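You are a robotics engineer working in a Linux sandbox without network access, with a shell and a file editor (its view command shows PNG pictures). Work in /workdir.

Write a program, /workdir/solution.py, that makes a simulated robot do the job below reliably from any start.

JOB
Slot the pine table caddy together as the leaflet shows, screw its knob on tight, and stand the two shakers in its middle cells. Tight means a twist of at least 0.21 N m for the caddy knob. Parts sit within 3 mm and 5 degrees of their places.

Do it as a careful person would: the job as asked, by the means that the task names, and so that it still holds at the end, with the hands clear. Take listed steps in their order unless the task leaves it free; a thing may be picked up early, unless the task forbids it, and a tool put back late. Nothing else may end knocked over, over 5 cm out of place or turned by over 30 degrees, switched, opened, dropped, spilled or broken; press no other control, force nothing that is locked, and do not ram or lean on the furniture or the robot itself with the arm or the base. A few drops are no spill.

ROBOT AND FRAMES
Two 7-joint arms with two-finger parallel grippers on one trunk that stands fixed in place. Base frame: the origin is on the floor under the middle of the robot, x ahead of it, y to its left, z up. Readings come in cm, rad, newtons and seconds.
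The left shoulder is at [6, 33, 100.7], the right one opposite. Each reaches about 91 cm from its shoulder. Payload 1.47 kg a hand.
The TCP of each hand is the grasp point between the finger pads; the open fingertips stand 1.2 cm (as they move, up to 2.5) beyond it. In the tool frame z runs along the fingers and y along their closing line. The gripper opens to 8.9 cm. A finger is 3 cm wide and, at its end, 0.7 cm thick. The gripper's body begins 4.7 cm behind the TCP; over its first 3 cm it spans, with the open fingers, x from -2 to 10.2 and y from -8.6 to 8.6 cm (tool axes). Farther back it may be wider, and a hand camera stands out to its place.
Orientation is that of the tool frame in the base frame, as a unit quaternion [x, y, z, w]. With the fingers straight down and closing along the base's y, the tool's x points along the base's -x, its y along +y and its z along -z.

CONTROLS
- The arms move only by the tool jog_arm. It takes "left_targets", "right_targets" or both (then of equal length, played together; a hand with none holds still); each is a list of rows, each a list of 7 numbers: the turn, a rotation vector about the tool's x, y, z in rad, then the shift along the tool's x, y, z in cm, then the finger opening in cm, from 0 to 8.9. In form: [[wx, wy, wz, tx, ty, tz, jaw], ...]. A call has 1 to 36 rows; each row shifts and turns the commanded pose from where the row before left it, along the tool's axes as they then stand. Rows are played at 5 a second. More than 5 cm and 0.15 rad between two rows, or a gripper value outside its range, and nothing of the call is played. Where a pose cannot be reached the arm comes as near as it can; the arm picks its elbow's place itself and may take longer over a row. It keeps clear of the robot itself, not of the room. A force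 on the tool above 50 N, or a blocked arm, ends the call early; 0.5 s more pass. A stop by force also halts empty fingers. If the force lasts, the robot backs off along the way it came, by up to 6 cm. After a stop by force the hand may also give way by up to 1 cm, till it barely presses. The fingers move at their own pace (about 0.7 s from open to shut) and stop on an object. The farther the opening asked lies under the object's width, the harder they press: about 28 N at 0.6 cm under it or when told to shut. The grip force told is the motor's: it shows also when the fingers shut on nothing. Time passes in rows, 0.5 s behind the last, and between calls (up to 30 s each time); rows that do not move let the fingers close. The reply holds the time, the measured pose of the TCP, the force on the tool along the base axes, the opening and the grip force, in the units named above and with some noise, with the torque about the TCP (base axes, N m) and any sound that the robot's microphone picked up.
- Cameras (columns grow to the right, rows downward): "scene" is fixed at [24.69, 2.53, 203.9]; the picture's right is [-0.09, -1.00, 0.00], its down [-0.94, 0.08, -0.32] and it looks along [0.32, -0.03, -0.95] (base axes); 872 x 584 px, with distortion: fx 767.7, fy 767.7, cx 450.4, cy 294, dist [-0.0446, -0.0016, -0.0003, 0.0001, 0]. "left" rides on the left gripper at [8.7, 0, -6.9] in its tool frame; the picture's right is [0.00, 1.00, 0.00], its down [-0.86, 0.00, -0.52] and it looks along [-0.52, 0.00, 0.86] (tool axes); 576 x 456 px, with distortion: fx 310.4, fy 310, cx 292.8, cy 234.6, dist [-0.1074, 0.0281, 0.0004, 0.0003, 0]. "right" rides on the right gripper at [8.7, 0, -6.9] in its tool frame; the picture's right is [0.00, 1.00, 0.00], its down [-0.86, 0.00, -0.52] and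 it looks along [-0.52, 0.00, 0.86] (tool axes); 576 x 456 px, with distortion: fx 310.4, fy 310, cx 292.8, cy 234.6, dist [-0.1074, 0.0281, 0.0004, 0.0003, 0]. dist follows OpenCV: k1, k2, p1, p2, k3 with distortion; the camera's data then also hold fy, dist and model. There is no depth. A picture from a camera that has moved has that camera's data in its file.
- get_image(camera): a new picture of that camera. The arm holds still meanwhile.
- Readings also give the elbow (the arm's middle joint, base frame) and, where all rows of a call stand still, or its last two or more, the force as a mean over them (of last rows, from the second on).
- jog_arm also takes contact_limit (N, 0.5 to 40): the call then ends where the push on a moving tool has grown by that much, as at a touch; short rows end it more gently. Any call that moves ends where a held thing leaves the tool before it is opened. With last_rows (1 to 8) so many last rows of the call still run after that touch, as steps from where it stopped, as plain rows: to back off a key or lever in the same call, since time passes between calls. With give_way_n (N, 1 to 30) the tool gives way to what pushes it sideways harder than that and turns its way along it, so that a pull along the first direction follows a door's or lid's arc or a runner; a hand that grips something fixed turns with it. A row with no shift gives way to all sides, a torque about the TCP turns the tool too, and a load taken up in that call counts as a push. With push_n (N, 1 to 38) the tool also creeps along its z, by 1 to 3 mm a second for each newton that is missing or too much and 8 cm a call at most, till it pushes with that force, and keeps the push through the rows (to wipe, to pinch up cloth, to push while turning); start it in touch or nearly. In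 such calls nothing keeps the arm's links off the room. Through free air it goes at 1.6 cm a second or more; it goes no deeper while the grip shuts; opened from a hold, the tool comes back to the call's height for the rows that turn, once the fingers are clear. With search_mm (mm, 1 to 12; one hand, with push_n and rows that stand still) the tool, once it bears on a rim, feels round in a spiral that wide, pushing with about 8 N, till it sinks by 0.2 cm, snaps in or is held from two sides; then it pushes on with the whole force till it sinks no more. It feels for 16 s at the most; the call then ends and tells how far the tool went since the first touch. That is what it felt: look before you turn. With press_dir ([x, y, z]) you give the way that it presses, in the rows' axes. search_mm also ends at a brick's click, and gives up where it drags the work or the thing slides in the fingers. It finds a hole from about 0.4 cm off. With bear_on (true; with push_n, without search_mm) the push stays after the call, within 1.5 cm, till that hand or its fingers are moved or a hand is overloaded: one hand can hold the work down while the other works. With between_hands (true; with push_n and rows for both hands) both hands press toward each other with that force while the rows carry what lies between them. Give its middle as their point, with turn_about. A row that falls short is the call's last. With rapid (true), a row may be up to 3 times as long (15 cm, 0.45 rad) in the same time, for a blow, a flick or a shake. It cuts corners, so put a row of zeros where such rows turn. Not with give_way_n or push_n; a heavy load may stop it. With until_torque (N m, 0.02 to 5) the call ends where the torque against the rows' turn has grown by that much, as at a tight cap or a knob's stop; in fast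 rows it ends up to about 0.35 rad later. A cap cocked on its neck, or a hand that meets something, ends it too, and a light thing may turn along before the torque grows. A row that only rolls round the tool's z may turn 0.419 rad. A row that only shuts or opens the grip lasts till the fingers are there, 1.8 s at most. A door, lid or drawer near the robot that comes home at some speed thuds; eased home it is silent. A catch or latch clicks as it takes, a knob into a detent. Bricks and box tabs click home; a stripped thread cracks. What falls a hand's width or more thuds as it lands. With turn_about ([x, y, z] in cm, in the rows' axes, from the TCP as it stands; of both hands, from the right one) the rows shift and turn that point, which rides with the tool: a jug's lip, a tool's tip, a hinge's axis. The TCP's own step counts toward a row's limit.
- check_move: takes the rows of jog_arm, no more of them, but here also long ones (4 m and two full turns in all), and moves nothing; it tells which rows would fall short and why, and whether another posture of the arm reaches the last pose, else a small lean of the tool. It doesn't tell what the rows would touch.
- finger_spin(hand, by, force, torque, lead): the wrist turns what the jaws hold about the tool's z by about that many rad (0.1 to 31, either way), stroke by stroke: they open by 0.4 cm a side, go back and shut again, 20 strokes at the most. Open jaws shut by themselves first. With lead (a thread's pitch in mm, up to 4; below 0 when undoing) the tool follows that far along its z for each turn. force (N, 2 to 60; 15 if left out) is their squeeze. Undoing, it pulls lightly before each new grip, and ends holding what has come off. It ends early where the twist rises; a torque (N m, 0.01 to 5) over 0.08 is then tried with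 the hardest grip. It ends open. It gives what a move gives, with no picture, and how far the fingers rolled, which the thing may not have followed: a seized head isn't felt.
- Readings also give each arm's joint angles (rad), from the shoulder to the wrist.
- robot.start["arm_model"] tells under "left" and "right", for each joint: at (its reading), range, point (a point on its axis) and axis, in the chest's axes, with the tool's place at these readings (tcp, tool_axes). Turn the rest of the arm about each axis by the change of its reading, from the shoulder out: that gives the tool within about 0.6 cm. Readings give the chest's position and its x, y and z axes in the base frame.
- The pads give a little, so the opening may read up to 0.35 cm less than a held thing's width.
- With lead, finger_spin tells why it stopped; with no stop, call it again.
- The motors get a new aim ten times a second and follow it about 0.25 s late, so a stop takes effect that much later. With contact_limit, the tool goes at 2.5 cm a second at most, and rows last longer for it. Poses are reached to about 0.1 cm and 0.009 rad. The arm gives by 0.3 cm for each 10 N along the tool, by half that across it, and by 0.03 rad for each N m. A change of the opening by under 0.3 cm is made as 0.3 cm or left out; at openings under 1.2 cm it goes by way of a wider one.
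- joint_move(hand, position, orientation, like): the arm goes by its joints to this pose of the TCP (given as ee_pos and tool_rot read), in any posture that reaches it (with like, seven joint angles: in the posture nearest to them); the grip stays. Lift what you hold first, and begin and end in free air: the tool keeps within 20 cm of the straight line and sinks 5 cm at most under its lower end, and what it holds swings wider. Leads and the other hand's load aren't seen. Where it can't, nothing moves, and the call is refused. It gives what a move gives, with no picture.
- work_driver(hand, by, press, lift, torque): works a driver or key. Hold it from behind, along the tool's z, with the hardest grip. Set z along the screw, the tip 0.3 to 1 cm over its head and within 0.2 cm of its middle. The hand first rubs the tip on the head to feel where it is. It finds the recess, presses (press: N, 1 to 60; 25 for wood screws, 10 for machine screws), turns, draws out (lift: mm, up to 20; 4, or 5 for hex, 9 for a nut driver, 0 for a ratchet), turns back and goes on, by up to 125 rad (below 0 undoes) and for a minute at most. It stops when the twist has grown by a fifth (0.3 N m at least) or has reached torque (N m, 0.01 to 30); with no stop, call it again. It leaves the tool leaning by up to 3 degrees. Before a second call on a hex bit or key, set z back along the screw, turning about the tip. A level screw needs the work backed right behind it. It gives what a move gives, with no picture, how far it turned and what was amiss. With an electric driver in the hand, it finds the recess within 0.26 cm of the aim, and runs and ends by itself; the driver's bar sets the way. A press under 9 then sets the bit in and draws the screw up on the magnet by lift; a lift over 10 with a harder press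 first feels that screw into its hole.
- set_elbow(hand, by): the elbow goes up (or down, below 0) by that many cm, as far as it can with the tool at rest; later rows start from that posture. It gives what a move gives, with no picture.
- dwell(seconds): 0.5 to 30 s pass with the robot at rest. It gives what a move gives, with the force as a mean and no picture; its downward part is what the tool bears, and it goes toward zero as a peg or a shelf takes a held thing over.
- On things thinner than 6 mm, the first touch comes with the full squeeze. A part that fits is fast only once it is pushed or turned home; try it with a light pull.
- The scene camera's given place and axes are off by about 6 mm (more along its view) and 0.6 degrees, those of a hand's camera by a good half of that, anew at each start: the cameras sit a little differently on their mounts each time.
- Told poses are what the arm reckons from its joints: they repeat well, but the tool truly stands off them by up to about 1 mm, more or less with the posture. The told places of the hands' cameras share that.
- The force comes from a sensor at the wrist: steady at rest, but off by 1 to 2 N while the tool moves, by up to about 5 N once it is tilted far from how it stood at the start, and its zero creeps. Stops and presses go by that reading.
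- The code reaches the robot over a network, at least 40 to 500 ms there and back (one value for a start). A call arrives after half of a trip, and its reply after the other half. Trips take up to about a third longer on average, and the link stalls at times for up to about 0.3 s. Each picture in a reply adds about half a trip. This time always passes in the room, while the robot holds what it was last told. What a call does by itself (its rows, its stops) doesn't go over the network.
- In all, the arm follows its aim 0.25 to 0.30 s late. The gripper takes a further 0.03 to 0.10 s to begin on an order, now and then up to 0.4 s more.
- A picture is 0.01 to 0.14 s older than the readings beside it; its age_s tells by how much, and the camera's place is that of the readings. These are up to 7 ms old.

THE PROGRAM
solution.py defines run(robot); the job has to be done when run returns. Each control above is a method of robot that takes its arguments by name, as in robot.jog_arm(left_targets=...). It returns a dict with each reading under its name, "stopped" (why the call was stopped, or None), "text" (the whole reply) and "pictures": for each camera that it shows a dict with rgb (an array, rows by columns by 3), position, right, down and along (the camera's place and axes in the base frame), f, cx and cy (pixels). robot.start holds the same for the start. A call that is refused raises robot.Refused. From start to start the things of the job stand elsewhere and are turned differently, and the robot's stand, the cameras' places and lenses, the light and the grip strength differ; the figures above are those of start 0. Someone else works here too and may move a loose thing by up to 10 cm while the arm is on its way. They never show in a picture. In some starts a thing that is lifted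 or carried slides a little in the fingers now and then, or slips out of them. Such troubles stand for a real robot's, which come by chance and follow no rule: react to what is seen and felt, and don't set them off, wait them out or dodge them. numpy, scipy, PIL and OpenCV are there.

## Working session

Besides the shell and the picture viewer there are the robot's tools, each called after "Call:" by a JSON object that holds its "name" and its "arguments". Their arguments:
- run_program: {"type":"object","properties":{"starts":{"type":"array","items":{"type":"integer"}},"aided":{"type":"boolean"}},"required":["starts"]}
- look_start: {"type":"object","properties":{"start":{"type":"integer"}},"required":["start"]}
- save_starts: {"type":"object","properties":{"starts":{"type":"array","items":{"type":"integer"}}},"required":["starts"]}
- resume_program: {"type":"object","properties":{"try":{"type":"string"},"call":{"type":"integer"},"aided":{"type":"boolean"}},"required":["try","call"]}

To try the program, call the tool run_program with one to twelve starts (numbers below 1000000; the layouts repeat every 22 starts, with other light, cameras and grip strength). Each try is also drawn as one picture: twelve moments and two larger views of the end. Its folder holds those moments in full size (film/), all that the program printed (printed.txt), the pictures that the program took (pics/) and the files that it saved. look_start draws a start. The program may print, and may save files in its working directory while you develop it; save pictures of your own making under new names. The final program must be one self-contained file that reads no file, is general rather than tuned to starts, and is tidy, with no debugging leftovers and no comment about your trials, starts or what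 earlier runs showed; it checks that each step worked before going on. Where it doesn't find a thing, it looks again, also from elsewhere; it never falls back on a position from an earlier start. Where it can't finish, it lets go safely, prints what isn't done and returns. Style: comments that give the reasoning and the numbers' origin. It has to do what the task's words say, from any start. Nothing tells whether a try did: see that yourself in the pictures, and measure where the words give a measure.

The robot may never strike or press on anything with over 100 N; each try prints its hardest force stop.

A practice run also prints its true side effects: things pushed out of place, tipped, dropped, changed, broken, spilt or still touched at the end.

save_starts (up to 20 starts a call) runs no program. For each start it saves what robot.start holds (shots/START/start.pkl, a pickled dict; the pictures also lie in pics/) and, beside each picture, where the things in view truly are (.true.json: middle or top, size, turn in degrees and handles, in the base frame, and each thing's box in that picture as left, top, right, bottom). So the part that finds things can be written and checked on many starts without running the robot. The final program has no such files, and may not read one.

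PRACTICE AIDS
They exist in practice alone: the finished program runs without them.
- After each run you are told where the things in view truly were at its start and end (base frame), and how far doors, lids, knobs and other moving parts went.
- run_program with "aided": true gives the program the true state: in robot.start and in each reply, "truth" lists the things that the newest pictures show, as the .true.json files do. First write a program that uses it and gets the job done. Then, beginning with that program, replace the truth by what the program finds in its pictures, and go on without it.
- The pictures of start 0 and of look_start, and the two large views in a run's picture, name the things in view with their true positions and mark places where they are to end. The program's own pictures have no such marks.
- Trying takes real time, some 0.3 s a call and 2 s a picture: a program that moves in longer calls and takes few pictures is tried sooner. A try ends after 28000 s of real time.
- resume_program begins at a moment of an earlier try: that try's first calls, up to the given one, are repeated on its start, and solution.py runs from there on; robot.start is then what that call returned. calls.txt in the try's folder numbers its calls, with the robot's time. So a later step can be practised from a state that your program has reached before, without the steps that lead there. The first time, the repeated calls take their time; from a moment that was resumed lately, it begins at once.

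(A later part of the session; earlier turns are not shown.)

```bash
cd /workdir; cat src/30_vision.py
```

```text
# ---------------------------------------------------------------- pictures

def sample(image, uv):
    """The image's values at sub-pixel places."""
    flat = uv.reshape(-1, 2).astype(np.float32)
    grid = np.pad(flat, ((0, -len(flat) % 256 + 256), (0, 0))).reshape(-1, 256, 2)
    values = cv2.remap(image, grid, None, cv2.INTER_LINEAR, borderMode=cv2.BORDER_REPLICATE)
    return values.reshape(-1, *image.shape[2:])[:len(flat)].reshape(uv.shape[:-1] + image.shape[2:])


def ramp(x, x0, x1):
    return np.clip((x - x0) / (x1 - x0), 0, 1)


def chroma(rgb):
    """Log ratios red/green and blue/green, which shadows hardly change."""
    log = np.log(cv2.GaussianBlur(rgb.astype(np.float32), (0, 0), 0.8) + 8)
    return log[..., 0] - log[..., 1], log[..., 2] - log[..., 1]


def white_balance(rgb):
    """Channel gains that bring the green cutting board to its usual colour."""
    u, v = chroma(rgb)
    green = (u < -0.08) & (v < -0.03) & (rgb[..., 1] > 50)
    if green.mean() < 0.02:
        return np.ones(3, np.float32)
    return (vec(125, 155, 132) / np.median(rgb[green], 0)).astype(np.float32)


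def classify(rgb):
    """Soft colour classes. Typical (u, v): cutting board (-.21, -.16), pine (.16...6, -.4...-.7),
    brass (.3, -1.35), the knob's wood (.6, -.47), steel, salt and racks (0, 0)."""
    u, v = chroma(rgb)
    bright = cv2.GaussianBlur(rgb.max(2).astype(np.float32), (0, 0), 0.8)
    grey = ramp(u, -0.17, -0.11) * ramp(u - 0.5 * v, 0.32, 0.2)
    return {"green": ramp(u, -0.07, -0.13) * ramp(v, 0.03, -0.03),
            "wood": ramp(u - 0.5 * v, 0.1, 0.25),
            "brass": ramp(-v - 1.2 * u, 0.3, 0.65),
            "red": ramp(u + 0.5 * v, 0.1, 0.26) * ramp(bright, 200, 150),
            "grey": grey,
            "spice": np.maximum(grey, ramp(bright, 110, 70)),
            "dark": ramp(bright, 110, 70)}


class View:
    """A picture with its camera: told pose, then the mount's error, then the arm's."""

    def __init__(self, picture, mount=None, blockers=()):
        self.rgb = np.asarray(picture["rgb"]).astype(np.float32)
        self.size = vec(self.rgb.shape[1], self.rgb.shape[0])
        self.focal = vec(picture["f"], picture.get("fy", picture["f"]))
        self.centre = vec(picture["cx"], picture["cy"])
        self.dist = np.array(picture.get("dist", np.zeros(5)), float)
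        u, _, v = np.linalg.svd(np.array([picture[k] for k in ("right", "down", "along")]).T)
        self.told = Frame(picture["position"], u @ v)
        self.mount, self.slack = mount or Frame(), Frame()
        self.blockers = list(blockers)
        self.gain, self._colours = white_balance(self.rgb), None
        smooth = cv2.GaussianBlur(self.rgb, (0, 0), 0.7)
        self.gx = cv2.Sobel(smooth, cv2.CV_32F, 1, 0, scale=1 / 8)
        self.gy = cv2.Sobel(smooth, cv2.CV_32F, 0, 1, scale=1 / 8)
        self.light = cv2.GaussianBlur(self.rgb.max(2), (0, 0), 4) + 30

    def colours(self):
        """How well each pixel fits each colour, from 0 to 1."""
        if self._colours is None:
            self._colours = classify(self.rgb * self.gain)
        return self._colours

    def camera(self):
        return self.told @ self.mount @ self.slack

    def project(self, points):
        p = self.camera().into(points)
        z = np.maximum(p[..., 2], 1e-3)
        x, y = np.clip(p[..., 0] / z, -2, 2), np.clip(p[..., 1] / z, -2, 2)
        k1, k2, p1, p2, k3 = self.dist
        r = x * x + y * y
        g = 1 + r * (k1 + r * (k2 + r * k3))
        return np.stack([x * g + 2 * p1 * x * y + p2 * (r + 2 * x * x),
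                         y * g + p1 * (r + 2 * y * y) + 2 * p2 * x * y], -1) * self.focal + self.centre

    def shows(self, points, bodies=(), border=4):
        """Whether each point is in the picture and hidden by no body and no hand."""
        uv = self.project(points)
        seen = ((uv > border) & (uv < self.size - 1 - border)).all(-1)
        seen &= self.camera().into(points)[:, 2] > 2
        for body in [*self.blockers, *bodies]:
            if seen.any():
                seen[seen] = ~body.hides(self.camera().t, points[seen])
        return seen


# ---------------------------------------------------------------- fitting edges

class Edges:
    """The visible edge points of some bodies in one view, and the picture across them."""

    def __init__(self, view, bodies, others, span):
        self.view, self.bodies = view, bodies
        eye = view.camera().t
        points, tangents = zip(*(body.edges(eye) for body in bodies))
        own = np.vstack([body.world().into(p) for body, p in zip(bodies, points)])
        owner = np.repeat(np.arange(len(bodies)), list(map(len, points)))
        points, tangents = np.vstack(points), np.vstack(tangents)
        uv = view.project(points)
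        way = (view.project(points + 0.01 * tangents) - uv) / 0.01
        scale = view.focal[0] / norm(points - eye, axis=1)
        keep = norm(way, axis=1) > 0.3 * scale     # not seen end on
        keep[keep] = view.shows(points[keep], list(dict.fromkeys([*bodies, *others])))
        keep[keep] = self._alone(uv[keep], unit(way[keep]), scale[keep])
        self.own, self.owner, self.uv, self.tangents = own[keep], owner[keep], uv[keep], tangents[keep]
        way = unit(way[keep])
        self.normal = way[:, ::-1] * [1, -1]
        self.steps = np.arange(-span, span + 0.1, 0.5)
        self._scan(way)

    @staticmethod
    def _alone(uv, way, scale):
        """Parallel edges 0.6 to 2.5 px apart blur into one and would bias the fit."""
        alone = np.ones(len(uv), bool)
        if len(uv):
            i, j = cKDTree(uv).query_pairs(0.25 * min(scale.max(), 30) + 2.5, output_type="ndarray").T
            d = uv[j] - uv[i]
            across = np.abs(d[:, 0] * way[i, 1] - d[:, 1] * way[i, 0])
            clash = ((np.abs((way[i] * way[j]).sum(1)) > 0.97) & (across > 0.6) & (across < 2.5)
                     & (np.abs((d * way[i]).sum(1)) < 0.26 * scale[i]))
            alone[i[clash]] = alone[j[clash]] = False
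        return alone

    def _scan(self, way):
        view, n = self.view, self.normal
        line = self.uv[:, None] + self.steps[:, None] * n[:, None]
        gx, gy = (sum(sample(g, line + s * way[:, None]) for s in (-1, 1)) / 2
                  for g in (view.gx, view.gy))
        across = norm(gx * n[:, None, :1] + gy * n[:, None, 1:], axis=2)
        along = norm(gx * way[:, None, :1] + gy * way[:, None, 1:], axis=2)
        contrast = np.maximum(across - along, 0) / sample(view.light, line)
        # Saturating, so a faint edge of wood on wood counts nearly as much as a bright one.
        self.strength = contrast ** 2 / (contrast ** 2 + 0.03 ** 2)
        a, b, c = across[:, :-2], across[:, 1:-1], across[:, 2:]
        self.peak_strength = np.where((b > a) & (b >= c), self.strength[:, 1:-1], 0)
        self.peak_at = self.steps[1:-1] + 0.25 * np.clip((a - c) / np.minimum(a - 2 * b + c, -1e-6), -1, 1)

    def points(self):
        points = np.zeros_like(self.own)
        for i, body in enumerate(self.bodies):
            points[self.owner == i] = body.world().out(self.own[self.owner == i])
        return points

    def shift(self, points):
        """How far each edge point has moved across its edge since the scan (px)."""
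        return ((self.view.project(points) - self.uv) * self.normal).sum(1)

    def slopes(self, frames):
        """The shifts, and their derivatives by a nudge of each frame (6 columns a frame)."""
        view, points = self.view, self.points()
        shift = self.shift(points)
        g = np.stack([(self.shift(points + 0.01 * e) - shift) / 0.01 for e in np.eye(3)], 1)
        J = np.zeros((len(points), 6 * len(frames)))
        for k, frame in enumerate(frames):
            if frame is view.slack or frame is view.mount:
                pose, moves = view.camera(), -np.ones(len(points))
            else:
                riders = [i for i, b in enumerate(self.bodies) if frame in b.chain()]
                pose, moves = frame.world(), np.isin(self.owner, riders)
            if moves.any():
                turn = np.cross(points - pose.out(frame.pivot), g)
                J[:, 6 * k:6 * k + 6] = moves[:, None] * np.c_[g @ pose.R, turn @ pose.R]
        return shift, J

    def match(self, shift, blur):
        """Each point's soft match among the peaks near it: its miss (px) and its weight."""
        miss = self.peak_at - shift[:, None]
        w = self.peak_strength * np.exp(-0.5 * (miss / blur) ** 2)
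        total = w.sum(1)
        return (w * miss).sum(1) / (total + 1e-9), total / (total + 0.25)

    def agreement(self):
        """Each point's edge strength where the model puts it, from 0 to 1."""
        miss = self.peak_at - self.shift(self.points())[:, None]
        return (self.peak_strength * np.exp(-0.5 * (miss / 1.0) ** 2)).max(1, initial=0)


def sweep(views, bodies, others, frame, ranges, span=16):
    """Try a grid of nudges of one frame and keep the best; ranges: {axis: (half width, step)}."""
    axes = list(ranges)
    grids = [np.arange(-round(w / s), round(w / s) + 1) * s for w, s in ranges.values()]
    tries = np.array(list(itertools.product(*grids)))
    score = np.zeros(len(tries))
    for view in views:
        edges = Edges(view, bodies, others, span)
        shift, J = edges.slopes([frame])
        used = np.flatnonzero(np.abs(J).sum(1) > 0)
        if not len(used):
            continue
        used = used[::1 + len(used) // 500]
        ridge = cv2.GaussianBlur(edges.peak_strength[used].astype(np.float32), (13, 1), 2.0)
        ridge = np.pad(ridge, ((0, 0), (1, 1)))
        at = (shift[used] + tries @ J[used][:, axes].T - edges.steps[0]) * 2
        at = np.clip(np.rint(at), 0, ridge.shape[1] - 1).astype(int)
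        score += ridge[np.arange(len(used)), at].sum(1)
    d = np.zeros(6)
    d[axes] = tries[np.argmax(score - 1e-6 * np.abs(tries).sum(1))]
    frame.nudge(d)


def fit(views, bodies, others, free, blurs=(2.5, 1.5, 0.8), expected=None):
    """Adjust frames till the bodies' edges lie on the pictures' edges.

    free: {frame: six standard deviations (cm, rad) of its place and turn; 0 holds it}. A frame
    is drawn toward `expected[frame]`, else toward where it stood; a camera's error toward none.
    Returns {body: (mean agreement, number of points seen)}.
    """
    frames = list(free)
    sigma = np.concatenate([free[f] for f in frames] or [[]])
    active = sigma > 0
    cameras = [f for v in views for f in (v.mount, v.slack)]
    homes = [Frame() if f in cameras else Frame(f.t, f.R) for f in frames]
    homes = [(expected or {}).get(f, h) for f, h in zip(frames, homes)]
    for blur in blurs:
        scans = [Edges(v, bodies, others, 2.5 * blur + 2) for v in views]
        for _ in range(4 if frames else 0):
            off = np.concatenate([f.offset_from(h) for f, h in zip(frames, homes)])
            A, b = np.diag(sigma[active] ** -2.0), -off[active] / sigma[active] ** 2
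            for edges in scans:
                shift, J = edges.slopes(frames)
                miss, w = edges.match(shift, blur)
                # Neighbouring points share their errors, so each counts as good to about 1 px.
                J = J[:, active]
                A, b = A + J.T @ (w[:, None] * J), b + J.T @ (w * miss)
            step = np.zeros(len(sigma))
            step[active] = np.linalg.solve(A, b)
            for frame, d in zip(frames, step.reshape(-1, 6)):
                frame.nudge(d)
    owner = np.concatenate([e.owner for e in scans])
    agree = np.concatenate([e.agreement() for e in scans])
    return {body: (agree[owner == i].sum() / max(1, (owner == i).sum()), int((owner == i).sum()))
            for i, body in enumerate(bodies)}


def colour_match(views, body, others, unseen=0.0):
    """How well the body's colours show where it is believed to be. The worst patch counts most,
    but not alone, since metal takes on the colour of what it mirrors."""
    pose, scores = body.world(), []
    for colour, points, normals in body.patches:
        points, values = pose.out(points), []
        for view in views:
            p = points[(unit(view.camera().t - points) * (normals @ pose.R.T)).sum(1) > 0.35]
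            p = p[view.shows(p, [b for b in others if b is not body])]
            values += list(sample(view.colours()[colour], view.project(p)))
        if len(values) >= 4:
            scores.append(np.mean(values))
    return (2 * min(scores) + max(scores)) / 3 if scores else unseen


# ---------------------------------------------------------------- searching the table

class Plan:
    """A view redrawn from straight above, for any height, over the room the arms can reach.
    Edges that known things account for are dimmed, so that what is new stands out."""

    CELL, BINS = 0.2, 12
    X, Y = np.arange(30, 105, CELL), np.arange(-80, 80, CELL)
    MARGIN = 76     # cells; no template reaches farther than 15 cm from its middle

    def __init__(self, view, known=(), dimmed=0.3):
        self.view, self.eye, self.dimmed = view, view.camera().t, dimmed
        self.levels, self.maps = {}, {}
        edges = [body.edges(self.eye) for body in known] + [np.zeros((2, 0, 3))]
        points, tangents = map(np.vstack, zip(*edges))
        seen = view.shows(points, known)
        self.old = points[seen], tangents[seen]

    def level(self, z):
        """For each cell at this height: its pixel, and whether the picture shows it."""
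        if z not in self.levels:
            grid = np.stack(np.broadcast_arrays(self.X[2::5, None], self.Y[None, 2::5], z), -1)
            seen = self.view.shows(grid.reshape(-1, 3), border=0).reshape(grid.shape[:2])
            uv, seen = (cv2.resize(m.astype(np.float32), None, fx=5, fy=5)
                        for m in (self.view.project(grid), seen))
            self.levels[z] = uv, seen > 0.9
        return self.levels[z]

    def warp(self, image, z):
        return cv2.remap(image, self.level(z)[0], None, cv2.INTER_LINEAR)

    def slide(self, points, heights):
        """The points moved along their lines of sight to other heights."""
        ray = points - self.eye
        return self.eye + ray * (heights - self.eye[2]) / ray[..., 2:]

    def cells(self, z, points, tangents):
        """Where edge points show at a height: the number of their direction, and their cell."""
        flat = self.slide(points, z)
        way = heading(self.slide(points + 0.01 * tangents, z) - flat)
        i, j = (np.clip(np.rint((flat[..., k] - axis[0]) / self.CELL).astype(int), 0, len(axis) - 1)
                for k, axis in enumerate((self.X, self.Y)))
        return np.rint(way * self.BINS / np.pi).astype(int) % self.BINS, i, j

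    def explained(self, z):
        """For each direction, the cells in which a known thing has such an edge."""
        (points, tangents), cells = self.old, np.zeros((self.BINS, len(self.X), len(self.Y)), np.uint8)
        for step in (-0.15, 0.15):
            k, i, j = self.cells(z, points + step * tangents, tangents)
            cells[(k + [[-1], [0], [1]]) % self.BINS, i, j] = 1
        return np.array([cv2.dilate(layer, np.ones((5, 5))) for layer in cells]) > 0

    def colour(self, z, name):
        """A colour class, from 0 to 255."""
        if (z, name) not in self.maps:
            values = self.warp(self.view.colours()[name], z)
            self.maps[z, name] = (255 * values * self.level(z)[1]).astype(np.uint8)
        return self.maps[z, name]

    def edges(self, z):
        """For each direction, the edges that run that way, from 0 to 255."""
        if z not in self.maps:
            image = cv2.GaussianBlur(self.warp(self.view.rgb, z), (0, 0), 0.6)
            light = (self.warp(self.view.light, z) + 1) ** 2
            gy, gx = (cv2.Sobel(image, cv2.CV_32F, *d, scale=1 / 8) for d in ((1, 0), (0, 1)))
            xx, xy, yy = ((a * b) @ np.ones(3, np.float32) / light
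                          for a, b in ((gx, gx), (gx, gy), (gy, gy)))
            scale, layers = 255 * self.level(z)[1] / (xx + yy + 0.05 ** 2), []
            for k, old in enumerate(self.explained(z)):
                c, s = (float(f(k * np.pi / self.BINS)) for f in (np.cos, np.sin))
                along = np.maximum(c * c * xx + 2 * c * s * xy + s * s * yy, 0)
                layer = cv2.blur(np.maximum(xx + yy - 6 * along, 0) * scale.astype(np.float32), (3, 3))
                layer[old] *= self.dimmed
                layers.append(layer.astype(np.uint8))
            self.maps[z] = np.array(layers)
        return self.maps[z]

    def strength(self, z, points, tangents):
        """How well each set of edge points shows, from 0 to 1."""
        return self.edges(z)[self.cells(z, points, tangents)].mean(-1) / 255

    def search(self, marks, yaws, count):
        """The best places for a template, as (score, Frame)."""
        m = self.MARGIN
        rows, cols = len(self.X) - m, len(self.Y) - m
        best = best_yaw = np.zeros(((rows - m + 1) // 2, (cols - m + 1) // 2), np.float32)
        for yaw in yaws:
            total, R = np.zeros_like(best), spin(yaw)
            for point, what, weight in marks:
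                i, j = np.rint((R @ point)[:2] / self.CELL).astype(int)
                z = round(point[2] * 2) / 2
                layer = (self.colour(z, what) if isinstance(what, str) else
                         self.edges(z)[int(round((what + yaw) * self.BINS / np.pi)) % self.BINS])
                total += np.float32(weight / 255) * layer[m + i:rows + i:2, m + j:cols + j:2]
            best, best_yaw = np.maximum(best, total), np.where(total > best, yaw, best_yaw)
        found = []
        for _ in range(count):
            i, j = np.unravel_index(np.argmax(best), best.shape)
            place = Frame((self.X[m + 2 * i], self.Y[m + 2 * j], 0), spin(best_yaw[i, j]))
            found.append((best[i, j], place))
            best[max(i - 5, 0):i + 6, max(j - 5, 0):j + 6] = 0
        return found


def template(bodies):
    """How bodies that stand about the origin look from above, as marks (point, what, weight):
    `what` is a colour or an edge's direction. Edges weigh 1 in all, colours 0.4."""
    eye, colours, points, tangents = vec(0, 0, 5000), [], [], []
    for body in bodies:
        pose = body.world()
        for shape in body.shapes:
            p, t = shape.edges(pose.into(eye))
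            p, t = pose.out(p), t @ pose.R.T
            keep = (np.abs(t[:, 2]) < 0.8) & ~np.any([b.hides(eye, p) for b in bodies], 0)
            if isinstance(shape, Prism) and abs(pose.R[2]).max() > 0.999:
                keep &= p[:, 2] > p[:, 2].max() - 0.3   # only a face's upper edge always shows
            points.append(p[keep])
            tangents.append(t[keep])
        for colour, p, normals in body.patches:
            p = pose.out(p)[(normals @ pose.R.T)[:, 2] > 0.5]
            p = p[:: 1 + len(p) // 14]
            colours += [(q, colour, 1 / len(p)) for q in p]
    total = sum(weight for _, _, weight in colours)
    points, tangents = np.vstack(points), np.vstack(tangents)
    used = np.random.default_rng(0).permutation(len(points))[:110]
    return ([(q, colour, 0.4 * weight / total) for q, colour, weight in colours]
            + [(points[i], heading(tangents[i]), 1 / len(used)) for i in used])


def straight_edges(plans, z, heights, allowed):
    """Straight edges in space, 11 cm long, that all plans show at height z; the best first, each as
    a Frame with x along it. An edge from one plan is slid along its lines of sight to suit the rest."""
    xs, found = np.linspace(-5.5, 5.5, 23), []
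    pairs = np.array([p for p in itertools.product(heights, heights) if abs(p[0] - p[1]) < 8])
    for own in plans:
        marks = [(vec(x, 0, z), 0.0, 1 / len(xs)) for x in xs]
        for _, place in own.search(marks, np.arange(0, np.pi, 2 * DEG), 80):
            ends = own.slide(place.out([(xs[0], 0, z), (xs[-1], 0, z)]), pairs[..., None])
            middle, span = ends.mean(1), ends[:, 1] - ends[:, 0]
            points = middle[:, None] + xs[:, None] / 11 * span[:, None]
            scores = allowed(middle) * sum(plan.strength(z, points, span[:, None]) for plan in plans)
            best = np.argmax(scores)
            found.append((scores[best], Frame(middle[best], swing(EX, unit(span[best])))))
    edges = []
    for score, edge in sorted(found, key=lambda hit: -hit[0]):
        ends = edge.out([-4 * EX, 4 * EX])
        if score and all(np.any(np.abs(e.into(ends)) > (12, 0.6, 1.0)) for e in edges):
            edges.append(edge)
    return edges


def board_along(edge, board, plans, z):
    """The best pose for a board that has this as a long edge of one face, as (score, pose)."""
    shape, (_, half, height) = board.shapes[0], board.high
    face = np.flatnonzero(shape.points[:, 1] > half - 0.01)[::3]
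    shifts, best = np.arange(-8, 8.1, 0.3)[:, None] * EX, (-1, None)
    for rim, roll in itertools.product((TAB * (board.shapes is SIDE_RAIL), height), range(0, 360, 12)):
        plane = edge @ Frame(R=rot(EX * roll * DEG)) @ Frame(-rim * EZ)
        points = plane.out(shape.points[face] * [1, 0, 1] + shifts[:, None])
        facing = np.array([unit(plan.eye - edge.t) @ plane.R[:, 1] for plan in plans])
        weights = np.minimum(np.abs(facing) / 0.4, 1)       # a face seen edge on tells nothing
        scores = sum(w * plan.strength(z, points, shape.tangents[face] @ plane.R.T)
                     for w, plan in zip(weights, plans)) / (weights.sum() + 0.5)
        if scores.max() > best[0]:
            behind = -np.sign(facing.sum()) * half * EY
            best = scores.max(), plane @ Frame(shifts[np.argmax(scores)] + behind)
    return best
```

```bash
cd /workdir; cat src/40_scene.py
```

```text
# ---------------------------------------------------------------- what is where

# How far a fit may move things, as standard deviations (cm, rad).
UPRIGHT = vec(0.5, 0.5, 0.15, 0, 0, 3 * DEG)
LOOSE = vec(0.5, 0.5, 0.5, 6 * DEG, 6 * DEG, 6 * DEG)
ARM_ERROR = vec(0.05, 0.05, 0.05, 0.001, 0.001, 0.001)
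MOUNT_ERROR = vec(0.5, 0.5, 0.5, 0.01, 0.01, 0.01)
SHOWN = 0.3     # things that are there score 0.4 to 0.8 in a picture, look-alikes under 0.25


def is_turned(body):
    return isinstance(body.shapes[0], Turned)


def lean(body):
    return angle_between(body.world().R[:, 2], EZ)


def stands(body):
    return lean(body) < 25 * DEG


def lying(body, height):
    """A turned body on its side about the origin, its top toward x, on a face at this height.
    The knob's bulb is thicker than its foot; a shaker's cap is thinner than its glass."""
    tilt, middle = (86, 1.42) if body.shapes is KNOB else (92, 1.9)
    R = rot(EY * tilt * DEG)
    return Frame(EZ * (height + middle) - R @ body.pivot, R)


class Scene:
    """The program's belief about the table, kept up to date from pictures."""

    def __init__(self):
        self.mat = Body("cutting board", MAT)
        # The leaflet leans back from just behind the cutting board; the hands stay out of there.
        steps = [block(x, 60, -45, 45, -2, z) for x, z in ((19, 6), (22, 14), (25, 27))]
        self.backdrop = Body("leaflet", steps, parent=self.mat)
        self.floor = new_floor()
        self.long_rack, long_boards = new_rack("long rack", 19, 15.6, [
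            ("side rail", SIDE_RAIL, -6), ("side rail", SIDE_RAIL, 0), ("middle rail", MIDDLE_RAIL, 6)])
        self.short_rack, self.cross_boards = new_rack("short rack", 11, 19.2, [
            ("cross board", CROSS_BOARD, y) for y in (7.8, 2.6, -2.6, -7.8)])
        self.side_rails, self.middle_rail = long_boards[:2], long_boards[2]
        self.boards = long_boards + self.cross_boards
        self.knob = new_knob()
        self.shakers = [new_shaker(), new_shaker()]
        self.known = []     # the bodies that have been found
        self.missed = collections.defaultdict(list)     # where each got lost, then where it wasn't
        self.scores = {}    # for the last fit: {body: (agreement of its edges, points seen)}

    def top(self):
        """Height of the cutting board's top."""
        return self.mat.t[2]

    def support(self, point):
        """Height of what is under a point: the caddy's floor, the cutting board or the table."""
        on_mat, on_floor = ((np.abs(b.world().into(point)) < b.high)[:2].all() for b in (self.mat, self.floor))
        return self.top() + (FLOOR_THICK if on_floor else 0 if on_mat else -MAT_THICK)

    def family(self, body):
        """A body and all that rides with it."""
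        return [b for b in dict.fromkeys([body, *self.boards, self.knob, *self.shakers])
                if body in b.chain()]

    def besides(self, bodies):
        return [b for b in self.known if b not in bodies]

    def forget(self, body):
        if body in self.known:
            self.missed[body].append(body.middle())
        self.known = self.besides(self.family(body))

    def room(self, points, ignore=()):
        """Each point's distance from the table and all that is on it."""
        table = points[:, 2] - self.top() + MAT_THICK + 100 * (self.mat in ignore)
        bodies = [b for b in [*self.known, self.backdrop] if b not in ignore]
        return np.min([table, *(body.distance(points) for body in bodies)], 0)

    def clearance(self, balls, ignore=()):
        return (self.room(balls[:, :3], ignore) - balls[:, 3]).min(initial=np.inf)

    # -- fitting

    def lay(self, body):
        """Give a lying turned body the height and slant at which it rests on what is under it."""
        pose, shape = body.world(), body.shapes[0]
        h = np.linspace(0.4, shape.h[-1] - 0.4, 15)
        drops, half = np.arange(1.5, -3.0, -0.04), shape.radius(h)[:, None] / 2
        centres = pose.out(h[:, None] * EZ)[:, None] + drops[:, None] * EZ
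        # Only its underside is tested: what it merely lies against doesn't carry it.
        room = self.room((centres - half[..., None] * EZ).reshape(-1, 3), [body])
        touch = room.reshape(len(h), -1) < half
        touch[:, -1] = True
        z = centres[np.arange(len(h)), touch.argmax(1), 2]
        # It lies on the two points, one each side of its middle, that hold the middle highest.
        middle = body.pivot[2]
        slopes = [(z[i], (z[j] - z[i]) / (h[j] - h[i]), h[i]) for i in range(8) for j in range(8, 15)]
        height, slope = max((z0 + slope * (middle - h0), slope) for z0, slope, h0 in slopes)
        R = spin(heading(pose.R[:, 2])) @ rot(EY * np.arccos(np.clip(slope, -0.6, 0.6)))
        body.put(Frame(np.r_[body.middle()[:2], height] - R @ body.pivot, R))

    def settle(self, body, views, wide=1.0):
        """Fit a body and what rides with it to the views; returns how well it shows (0 to 1)."""
        group = self.family(body)
        others, shift = self.besides(group), (wide, 0.125)
        if body.tipped:
            sweep(views, group, others, body, {0: shift, 1: shift, 2: shift}, 24)
            sweep(views, group, others, body, {k: (9 * DEG, 1.5 * DEG) for k in (3, 4, 5)})
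            free = LOOSE
        elif stands(body):
            turn = {} if is_turned(body) else {5: (3 * DEG, 0.75 * DEG)}
            sweep(views, group, others, body, {0: shift, 1: shift, 2: (0.3, 0.3), **turn}, 24)
            free = UPRIGHT
        else:
            for _ in range(2):      # its own x axis points down
                self.lay(body)
                sweep(views, group, others, body, {1: shift, 2: shift, 3: (12 * DEG, 3 * DEG)}, 24)
            self.lay(body)
            free = vec(0.1, 0.5, 0.5, 6 * DEG, 1.5 * DEG, 0)
        self.adjust(views, group, {body: free})
        return self.judge(group, views)

    def adjust(self, views, bodies, free, blurs=(2, 1.2, 0.8)):
        """Fit the bodies to the views; those that ride with another keep within their play."""
        riders = [b for b in bodies if b.home]
        self.scores = fit(views, bodies, self.known, {**{b: b.play for b in riders}, **free}, blurs,
                          {b: b.home for b in riders if b not in free})

    def judge(self, bodies, views):
        """One figure for the edges (of the last fit) and the colours of some bodies."""
        seen = sum(self.scores[b][1] for b in bodies)
        edges = sum(self.scores[b][0] * self.scores[b][1] for b in bodies) / (seen + 10)
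        shown = [b for b in bodies if self.scores[b][1] > 0.1 * seen] or bodies
        colours = np.mean([colour_match(views, b, self.known) for b in shown])
        return edges * max(ramp(colours, 0.15, 0.6), ramp(edges, 0.5, 0.8))

    def calibrate(self, views):
        """Find the cameras' mounting errors: all views have to show the same rigid things.
        Returns how well the floor, and the worst board in each rack, then fit."""
        roots = [self.mat, self.floor, self.long_rack, self.short_rack]
        bodies = sum(map(self.family, roots), [])
        for view in views:
            sweep([view], bodies, [], view.slack, {2: (1.2, 0.3), 3: (0.05, 0.005), 4: (0.05, 0.005)}, 24)
            fit([view], bodies, [], {view.slack: 2 * MOUNT_ERROR}, (3, 1.5))
        free = {**{v.mount: MOUNT_ERROR for v in views}, **{v.slack: ARM_ERROR for v in views},
                **{b: UPRIGHT * [1, 1, 4, 1, 1, 1] for b in roots}}
        self.adjust(views, bodies, free, (1.5,))
        for view in views:
            view.slack.put(Frame())
        self.adjust(views, bodies, free)
        self.mat.t[2] = self.floor.t[2]     # the floor's edges are the sharper ones
        return {root: min(self.scores[b][0] for b in self.family(root)[1:] or [root])
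                for root in roots[1:]}

    # -- searching

    def find_mat(self, views):
        """The green rectangle; the height at which it has its true size is its height."""
        green = np.any([Plan(view).colour(75.0, "green") > 127 for view in views], 0)
        mask = cv2.morphologyEx(green.astype(np.uint8), cv2.MORPH_OPEN, np.ones((3, 3)))
        # Things that stand on the board cut its green into pieces, so join these first.
        _, labels, stats, _ = cv2.connectedComponentsWithStats(cv2.dilate(mask, np.ones((15, 15))))
        if len(stats) < 2:
            return False
        i, j = np.nonzero(mask * (labels == 1 + np.argmax(stats[1:, cv2.CC_STAT_AREA])))
        corners = cv2.boxPoints(cv2.minAreaRect(np.c_[Plan.X[i], Plan.Y[j]].astype(np.float32)))
        short, long = sorted([corners[1] - corners[0], corners[2] - corners[1]], key=norm)
        scale = norm(short) / 33
        if not (0.8 < scale < 1.25 and abs(norm(long) - 72) < 12):
            return False
        eye = np.mean([v.camera().t for v in views], 0)
        self.mat.put(Frame(eye + (np.r_[corners.mean(0), 75.0] - eye) / scale,
                           spin(wrap(heading(short), np.pi))))
        self.known = [self.mat]
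        sweep(views, [self.mat], [], self.mat, {1: (2, 0.2), 2: (2.4, 0.2)})
        # The cameras aren't calibrated yet, so each view may be off by their mounting error.
        free = {self.mat: UPRIGHT * [4, 4, 20, 1, 1, 1], **{v.slack: MOUNT_ERROR for v in views}}
        return fit(views, [self.mat], [], free, (5, 3, 2, 1))[self.mat][0] > SHOWN

    def rests(self, body):
        """The usual ways for a body to rest, each as (pose about the origin, yaws, whether aslant)."""
        top = self.top()
        if is_turned(body):
            return [(Frame(EZ * top), [0.0], False), (Frame(EZ * (top - MAT_THICK)), [0.0], False),
                    (lying(body, top - MAT_THICK / 2), np.arange(0, 360, 10) * DEG, False)]
        board, period = body in self.boards, 360 if body is self.long_rack else 180
        return [(Frame(EZ * (top + RACK_BASE * board)), np.arange(0, period, 4) * DEG, board)]

    def rests_after_fall(self, body):
        """What has fallen may also be on a rack, in the caddy or on top of it, and aslant."""
        def resting(turn, z, step):
            R = rot(turn * DEG)
            return Frame(EZ * (self.top() + z) - R @ body.pivot, R), np.arange(0, 360, step) * DEG, True

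        if body in self.boards:
            return [resting(90 * EX, z + body.high[1], 4) for z in (0, 1.8, 6.7)]
        return ([(Frame(EZ * (self.top() + FLOOR_THICK)), [0.0], False), resting(180 * EY, 4.5, 360)]
                + [(lying(body, self.top() + z), np.arange(0, 360, 10) * DEG, False) for z in (1.3, 7)]
                + [resting(tilt * EY, z, 10) for tilt in (30, 60, 120, 150) for z in (4, 7)])

    def near_mat(self, points, body):
        """Whether the body could have come to lie there. The table's front edge, which looks like
        a board, is 3 to 5 cm before the cutting board's."""
        x, y, _ = self.mat.into(points).T
        return (x > (-16 if body in self.boards else -22)) & (x < 16.5) & (np.abs(y) < 62)

    def possible(self, body):
        """Whether the body would rest on something near the cutting board, and be in nothing."""
        pose, ignore = body.world(), [self.mat, self.backdrop, *self.family(body)]
        if body.tipped:
            rests = -0.6 < self.clearance(pose.carry(body.balls), ignore[1:]) < 0.8
        else:
            rests = not (is_turned(body) and stands(body)) or abs(pose.t[2] - self.support(pose.t)) < 0.8
        # Boards are thinner than the overlap that is let pass, so their middle line is tested too.
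        core = pose.out(body.pivot + np.linspace(-0.7, 0.7, 9)[:, None] * EX * body.high)
        return (rests and self.near_mat(body.middle(), body) and (self.room(core, ignore) < 0.15).mean() < 0.4
                and self.clearance(pose.carry(body.balls), ignore) > -1.05)

    def unlikely(self, body):
        """What is taken off a body's score for being far from where it got lost, or at a place
        where a closer look has already failed to show it."""
        lost, *wrong = [norm((body.middle() - place)[:2]) for place in self.missed[body]] or [0]
        return 0.004 * max(lost - 10, 0) + 0.08 * sum(distance < 3 for distance in wrong)

    def novelty(self, body, plans):
        """The share of the body's edges in the pictures that no known thing accounts for."""
        new = total = 1e-9
        for plan in plans:
            edges, z = Edges(plan.view, self.family(body), self.known, 3), round(self.top())
            old = plan.explained(z)[plan.cells(z, edges.points(), edges.tangents)]
            new, total = new + edges.agreement() @ ~old, total + edges.agreement().sum()
        return new / total

    def find(self, body, views, fallen=False):
        """Search the views for a body; the best few places are fitted. Returns how well it shows."""
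        # A board's long edges fit many things, so more is asked of it.
        needed, best = SHOWN * (1.3 if body in self.boards else 1), (-np.inf, 0.0, body.world(), False)
        self.forget(body)
        body.home, plans = None, [Plan(view, self.known) for view in views]
        for pose, body.tipped in self.candidates(body, views, fallen):
            body.put(pose)
            score = self.settle(body, views, 1.2 if fallen and is_turned(body) else 0.6)
            if score > max(needed, best[0]) and self.possible(body):
                # A rack that is mistaken by one slot fits well, but for one board.
                gaps = [b for b in self.family(body) if self.scores[b][1] > 80 and self.scores[b][0] < 0.12]
                rank = 0.5 ** len(gaps) * score * (0.4 + 0.6 * self.novelty(body, plans)) - self.unlikely(body)
                best = max(best, (rank, score, body.world(), body.tipped), key=lambda entry: entry[0])
            if best[0] > 0.5:
                break
        rank, score, pose, body.tipped = best
        body.put(pose)
        self.known += self.family(body) if score else []
        return max(rank, 0.01) if score else 0.0

    def candidates(self, body, views, fallen):
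        """Likely poses for a body, each with whether it is aslant; the usual ones come first."""
        yield from self.places(body, views, self.rests(body))
        if body in self.boards or fallen and is_turned(body):
            yield from self.places(body, views, self.rests_after_fall(body))
        if body in self.boards:
            yield from self.leanings(body, views)

    def places(self, body, views, rests):
        """Poses for a body by templates of its rests, seen from above."""
        hits, queue = [[] for _ in rests], []
        for view in views:
            plan = Plan(view, self.known)
            for (rest, yaws, _), found in zip(rests, hits):
                body.put(rest)
                for score, place in plan.search(template(self.family(body)), yaws, 25):
                    body.put(place @ rest)
                    found.append((score - self.unlikely(body), place))
        for (rest, _, body.tipped), found in zip(rests, hits):
            places = []
            for score, place in sorted(found, key=lambda hit: -hit[0]):
                body.put(place @ rest)
                new = all(np.greater(place.apart(p), (1.0, 20 * DEG)).any() for p in places)
                if new and len(places) < 4 and (self.near_mat(body.middle(), body) if body.tipped else self.possible(body)):
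                    queue.append((0.3 * len(places) - score, body.world(), body.tipped))
                    places.append(place)
        return [entry[1:] for entry in sorted(queue, key=lambda entry: entry[0])[:16]]

    def leanings(self, board, views):
        """Poses for a board that leans in any way: straight edges that nothing accounts for are
        sought near where it got lost, then its outline along them."""
        z, lost = round(self.top()) + 3, self.missed[board][0]
        plans = [Plan(view, self.known, 0) for view in views]
        edges = straight_edges(plans, z, self.top() + np.arange(-0.6, 13, 0.4),
                               lambda p: self.near_mat(p, board) & (norm((p - lost)[:, :2], axis=1) < 28))
        hits = []
        for score, pose in (board_along(edge, board, plans, z) for edge in edges[:40]):
            if -2 < self.clearance(pose.carry(board.balls), [self.backdrop]) < 2:
                hits.append((score, pose))
        return [(pose, True) for _, pose in sorted(hits, key=lambda hit: -hit[0])[:10]]
```

```bash
cd /workdir; cat src/50_arm.py
```

```text
# ---------------------------------------------------------------- the arms

# From the arm model: TCP to wrist along and across the tool; the two long links, and how far
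# each is kinked from the axis that it rolls about.
HAND_LENGTH, WRIST_OFFSET = 24.7, 7.6
UPPER_ARM, FOREARM, KINKS = 29.77, 35.12, vec(10.2, 12.7) * DEG
STRETCH = UPPER_ARM + FOREARM - 1.5     # the elbow is never made quite straight
CAMERA = vec(8.7, 0, -6.9)              # in the tool frame
CAMERA_TILT = 31 * DEG                  # the tool's tilt at which the camera looks straight down


class Dropped(Trouble):
    """A held thing has left the fingers."""

    def __init__(self, body):
        super().__init__(f"the {body.name} slipped out of the fingers")
        self.body = body


class Refusal(Trouble):
    """The robot didn't take an order."""


class Arm:
    def __init__(self, robot, side):
        self.robot, self.side, self.sign = robot, side, 1 if side == "left" else -1
        start = robot.start
        model = start["arm_model"][side]
        chest = Frame(start["chest position"], np.array(start["chest axes"]).T)
        self.q0, self.limits = np.array(model["at"]), np.array(model["range"]).T
        self.joints, self.axes = chest.out(model["point"]), unit(model["axis"] @ chest.R.T)
        self.tool0 = chest @ Frame(model["tcp"], np.array(model["tool_axes"]).T)
        self.shoulder = self.joints[0]
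        aside = self.shoulder + vec(44, 16 * self.sign, 0)     # beside the work, above all of it
        self.rest = Frame(aside, tool_axes(self.azimuth(aside), 15 * DEG))
        self.tool, self.mount = Frame(), Frame()    # measured pose; the camera's mounting error
        self.pinch = Frame(parent=self.tool)        # a held thing rides with this and may slide
        self.held, self.other = None, None
        self.taken_at = None                        # the tool's pose when it took what it holds
        self.jaw, self.jaw_sent = OPEN, None        # the opening asked for
        self.read(start)

    def read(self, reply):
        turn = Rotation.from_quat(reply[self.side + "_tool_rot"]).as_matrix()
        self.tool.put(Frame(reply[self.side + "_ee_pos"], turn))
        self.q = np.array(reply[self.side + "_joint angles"])
        self.gap = reply[self.side + "_finger_gap"]

    # -- what the arm can reach

    def links(self, q):
        """The tool's pose, and each joint's axis and place."""
        link, axes, points = Frame(), [], []
        for joint, axis, angle in zip(self.joints, self.axes, q - self.q0):
            axes.append(link.R @ axis)
            points.append(link.out(joint))
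            R = rot(axis * angle)
            link = link @ Frame(joint - R @ joint, R)
        return link @ self.tool0, np.array(axes), np.array(points)

    def solve(self, pose):
        """Joint angles, elbow and wrist for a pose (or a stack), with the elbow straight up. The
        wrist is bent down or sideways if that takes at most 2 rad of forearm roll, else up."""
        down, up = self._solve(pose, 1), self._solve(pose, -1)
        return [np.where(np.abs(down[0][..., 4:5]) < 2, a, b) for a, b in zip(down, up)]

    def posture(self, pose):
        return self.solve(pose)[0]

    def _solve(self, pose, bend):
        x, z = pose.R[..., 0], pose.R[..., 2]
        flange = pose.t - HAND_LENGTH * z - self.shoulder
        offset = square_to(unit(flange * [1, 1, 0]) + EZ, z)
        for _ in range(5):      # the wrist's place and the forearm's direction depend on each other
            wrist = flange - WRIST_OFFSET * offset
            cosine = (dot(wrist, wrist) - UPPER_ARM ** 2 - FOREARM ** 2) / (2 * UPPER_ARM * FOREARM)
            elbow = np.arccos(np.clip(cosine, -1, 1))
            lift = (np.arccos(unit(wrist)[..., 2]) - KINKS[0]
                    - np.arctan2(FOREARM * np.sin(elbow), UPPER_ARM + FOREARM * np.cos(elbow)))
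            elbow += KINKS.sum()
            ahead, pitch = unit(wrist * [1, 1, 0]), (lift + elbow)[..., None]
            forearm = np.sin(pitch) * ahead + np.cos(pitch) * EZ
            offset = unit(offset + 2 * bend * square_to(forearm, z))
        under = np.cos(pitch) * ahead - np.sin(pitch) * EZ
        mirror = -self.sign
        q = np.stack([mirror * heading(ahead), lift, 0 * lift, elbow,
                      mirror * angle_about(forearm, under, bend * square_to(z, forearm)),
                      bend * np.arccos(np.clip(dot(forearm, z), -1, 1)),
                      mirror * angle_about(z, offset, x)], -1)
        upper = lift[..., None] + KINKS[0]
        return (q, self.shoulder + UPPER_ARM * (np.sin(upper) * ahead + np.cos(upper) * EZ),
                self.shoulder + wrist)

    def follow(self, q, poses):
        """The joint angles after a path, or None if it comes near a joint's limit or a straight
        wrist, where the arm would wind itself up. The arm moves its joints as little as it can."""
        weights = vec(1, 1, 1, 30, 30, 30)      # 1 rad counts as 30 cm
        low, high = self.limits + [[0.12], [-0.12]]
        for pose in [*poses, poses[-1]]:
            now, axes, points = self.links(q)
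            J = (np.c_[np.cross(axes, now.t - points), axes] * weights).T
            miss = weights * np.r_[pose.t - now.t, rotvec(pose.R @ now.R.T)]
            q = q + J.T @ np.linalg.solve(J @ J.T + 0.3 * np.eye(6), miss)
            if abs(q[5]) < 0.15 or np.any((q < low) | (q > high)):
                return None
        return q

    def azimuth(self, point):
        return heading(point - self.shoulder)

    def spare(self, pose):
        """How much farther (cm) the arm could stretch at this pose."""
        z = pose.R[..., 2]
        flange = pose.t - HAND_LENGTH * z - self.shoulder
        return STRETCH - norm(flange - WRIST_OFFSET * square_to(flange, z), axis=-1)

    def twist(self, pose):
        """How far the hand is turned from having its camera on the side away from the shoulder."""
        return wrap(heading(np.cross(EZ, pose.R[:, 1])) - self.azimuth(pose.t))

    def strain(self, poses, rise=0.0):
        """How awkward each pose and the way up from it are for this arm; infinite if too much."""
        low = poses if isinstance(poses, Frame) else stack(poses)
        both = stack([low, low.moved(EZ * np.reshape(rise, (-1, 1)))])
        (q, _, wrist), spare = self.solve(both), self.spare(both)
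        roll, bend, turn = q[..., 4], q[..., 5], q[..., 6]
        camera_up, fingers_up = low.R[:, 2, 0], low.R[:, 2, 2]
        # How far hand and wrist reach toward the other arm's half of the table.
        crossing = (0.02 * np.maximum(10 - self.sign * low.t[:, 1], 0)
                    + 0.08 * np.maximum(5 - self.sign * wrist[..., 1], 0))
        cost = (0.025 * np.maximum(7 - spare, 0) ** 2 + (turn / 1.9) ** 4 + 0.25 * roll ** 2 + 3 * (bend < 0)
                + (0.35 / np.maximum(np.abs(bend), 0.17)) ** 3 + (1 + fingers_up) ** 2 + crossing)
        bad = ((spare < -0.3) | (np.abs(turn) > 2.6) | (np.abs(bend) < 0.12) | (bend < -1.4)
               | (q[..., 3] > 2.9) | (camera_up < -0.6) | (fingers_up > 0.1))
        return np.where(bad, np.inf, cost).max(0)

    def path(self, a, b):
        """Close poses from a to b, turning the way that keeps the last joint within its range."""
        yaws = [self.azimuth(p.t) + self.twist(p) for p in (a, b)]
        a, b = (Frame(p.t, spin(-yaw) @ p.R) for p, yaw in zip((a, b), yaws))
        distance, angle = a.apart(b)
        n = int(max(distance / 1.5, angle / (6 * DEG), abs(yaws[1] - yaws[0]) / (6 * DEG))) + 1
        poses = [(a.toward(b, s), yaws[0] + s * (yaws[1] - yaws[0])) for s in np.arange(1, n + 1) / n]
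        return [self.leaned(Frame(p.t, spin(yaw) @ p.R)) for p, yaw in poses]

    def leaned(self, pose):
        """The pose, leaned toward the shoulder as far as it takes to bring it within reach."""
        axis = spin(self.azimuth(pose.t)) @ -EY
        for _ in range(40):
            if self.spare(pose) >= -0.3:
                break
            pose = Frame(pose.t, rot(axis * DEG) @ pose.R)
        return pose

    def balls(self, *poses, gap=None):
        """Hand, wrist and forearm as balls in the base frame: at these poses, or as they are."""
        hand = hand_balls(round(self.gap if gap is None else gap, 1))
        elbows, wrists = self.solve(stack(poses))[1:] if poses else self.links(self.q)[2][3:5, None]
        forearm = [np.c_[wrists + s * (elbows - wrists), np.full(len(wrists), radius)]
                   for s, radius in ((0, 6.5), (0.25, 5.5), (0.5, 5.5), (0.75, 5.5))]
        return np.vstack([pose.carry(hand) for pose in poses or [self.tool]] + forearm)

    def load(self, *poses):
        """The held thing as balls: with the tool at these poses, or as it is."""
        if not self.held:
            return np.zeros((0, 4))
        return np.vstack([(p @ self.in_hand()).carry(self.held.balls) for p in poses or [self.tool]])

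    def sag(self):
        """How far the held thing can slide down unnoticed: as far as the pads overlap it."""
        return 0.0 if not self.held else 1.2 if is_turned(self.held) else 3.0

    def swept(self, *poses, gap=None):
        """The room to keep free for the arm and for its load, which may have slid down."""
        load = self.load(*poses)
        return np.vstack([self.balls(*poses, gap=gap), load, load - vec(0, 0, self.sag(), 0)])

    def over_source(self, height):
        """The tool's pose over where the load came from, with the load's underside at this height."""
        low = (self.load(self.taken_at) @ vec(0, 0, 1, -1)).min()
        return self.taken_at.moved(EZ * (height - low))

    def in_hand(self):
        return self.pinch @ self.held

    # -- moving

    def call(self, control, **arguments):
        try:
            reply = getattr(self.robot, control)(**arguments)
        except self.robot.Refused as refusal:
            raise Refusal(f"{control} was refused: {refusal}") from None
        self.read(reply)
        self.other.read(reply)
        stopped = reply["stopped"] or ""
        if "left the tool" in stopped and control == "jog_arm":
            self.call("dwell", seconds=0.6)     # the fingers need that long to close on nothing
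        for arm in (self, self.other):
            if arm.held and arm.gap < 0.25:
                raise Dropped(arm.let_go())
        return stopped

    def play(self, rows, **options):
        """Play rows of (turn, shift); returns why they were stopped, if they were."""
        if self.jaw != self.jaw_sent:       # a row of its own lasts till the fingers are there
            rows = [np.zeros(6), *rows]
        rows, self.jaw_sent = [[*map(float, row), float(self.jaw)] for row in rows], self.jaw
        for first in range(0, len(rows), 36):
            stopped = self.call("jog_arm", **{self.side + "_targets": rows[first:first + 36]}, **options)
            if stopped:
                return stopped
        return ""

    def rows(self, leg, pace):
        """Rows along a list of poses, starting and ending gently."""
        turn = 0.1 if self.held else 0.14       # a row may turn 0.15 rad
        effort = np.cumsum([0] + [max(np.divide(a.apart(b), (pace, turn))) + 1e-9
                                  for a, b in zip(leg, leg[1:])])
        steps = [0.5] + [1] * int(np.ceil(effort[-1] - 1.25)) + [0.5, 0.25] if effort[-1] > 0.6 else [1]
        marks = np.interp(np.cumsum(steps) / sum(steps) * effort[-1], effort, np.arange(len(leg)))
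        index = np.minimum(marks.astype(int), len(leg) - 2)
        poses = [leg[0]] + [leg[i].toward(leg[i + 1], m - i) for i, m in zip(index, marks)]
        moves = [a.inverse() @ b for a, b in zip(poses, poses[1:])]
        return [np.r_[rotvec(move.R), move.t] for move in moves]

    def move(self, *legs, pace=None, **options):
        """Go through poses, or lists of poses that are passed without slowing down."""
        rows, at = [], self.tool.world()
        for leg in legs:
            leg = [at, *(leg if isinstance(leg, list) else [leg])]
            rows += self.rows(leg, pace or (3.0 if self.held else 4.5))
            at = leg[-1]
        # A row at rest lets the arm, which follows 0.3 s late, arrive before it is read.
        return self.play(rows + [np.zeros(6)], **options)

    def go(self, *legs, **options):
        """A move through free air that has to arrive."""
        goal = legs[-1][-1] if isinstance(legs[-1], list) else legs[-1]
        stopped = self.move(*legs, **options)
        if "passed its limit" in stopped:
            raise Trouble(f"the {self.side} hand met something: {stopped}")
        if not self.at(goal) and self.at(goal, 1.5, 6 * DEG):
            stopped = self.move(goal, **options)
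        if not self.at(goal):
            raise Trouble(f"the {self.side} hand didn't arrive: {stopped or 'it fell short'}")

    def at(self, pose, distance=0.35, angle=1.3 * DEG):
        return np.all(np.less(self.tool.apart(pose), (distance, angle)))

    def feel(self, goal, force, pace=0.3, enough=0.0):
        """Go straight on till something resists; returns how much of the way is left.

        The force reading wavers while the tool moves, so a stop with more than `enough` of
        the way left counts only if a second try gets no farther.
        """
        way, left = unit(goal.t - self.tool.t), np.inf
        for _ in range(5):
            stopped = self.move(goal, pace=pace, contact_limit=force)
            before, left = left, (goal.t - self.tool.t) @ way
            if not stopped or left <= enough or before - left < 0.1:
                break
        return left

    def swing_to(self, pose, like=None):
        """Go by the joints, as a rule into the elbow-up posture; only for poses in free air."""
        like = self.posture(pose) if like is None else like
        self.call("joint_move", hand=self.side, position=pose.t.tolist(), like=like.tolist(),
                  orientation=Rotation.from_matrix(pose.R).as_quat().tolist())

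    def busy(self):
        return self.held or self.jaw == 0

    def set_jaw(self, opening):
        self.jaw, self.jaw_sent = opening, None
        self.play([])

    def hold(self, body, point):
        """Note that the body is in the fingers, which touch it round this point."""
        pose = body.world()
        self.pinch.put(Frame(point, self.tool.R), self.tool)
        body.put(pose, self.pinch)
        self.pinch.t[1] = 0     # the fingers have centred it
        if body.shapes is SHAKER:   # and they turn a cylinder square to them
            R = swing(body.R[:, 2], square_to(body.R[:, 2], EY))
            body.t, body.R = R @ body.t, R @ body.R
        self.held, self.taken_at = body, self.tool.world()
        body.home, body.tipped = None, False

    def let_go(self):
        body, self.held = self.held, None
        body.put(body.world())
        return body

    def look(self):
        picture = self.robot.get_image(camera=self.side)["pictures"][self.side]
        hands = [Body("hand", hand_shapes(round(a.gap, 1)), a.tool.t, a.tool.R) for a in (self, self.other)]
        return View(picture, self.mount, hands)


def camera_pose(target, yaw, slope, distance, raised=0.0):
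    """The tool pose that puts the camera `distance` from a target, seeing it `slope` from the
    vertical toward `yaw`, and `raised` above the picture's middle, clear of the fingers."""
    R = tool_axes(yaw, CAMERA_TILT + slope - raised)
    return Frame(target - distance * tool_axes(yaw, slope)[:, 2] - R @ CAMERA, R)
```

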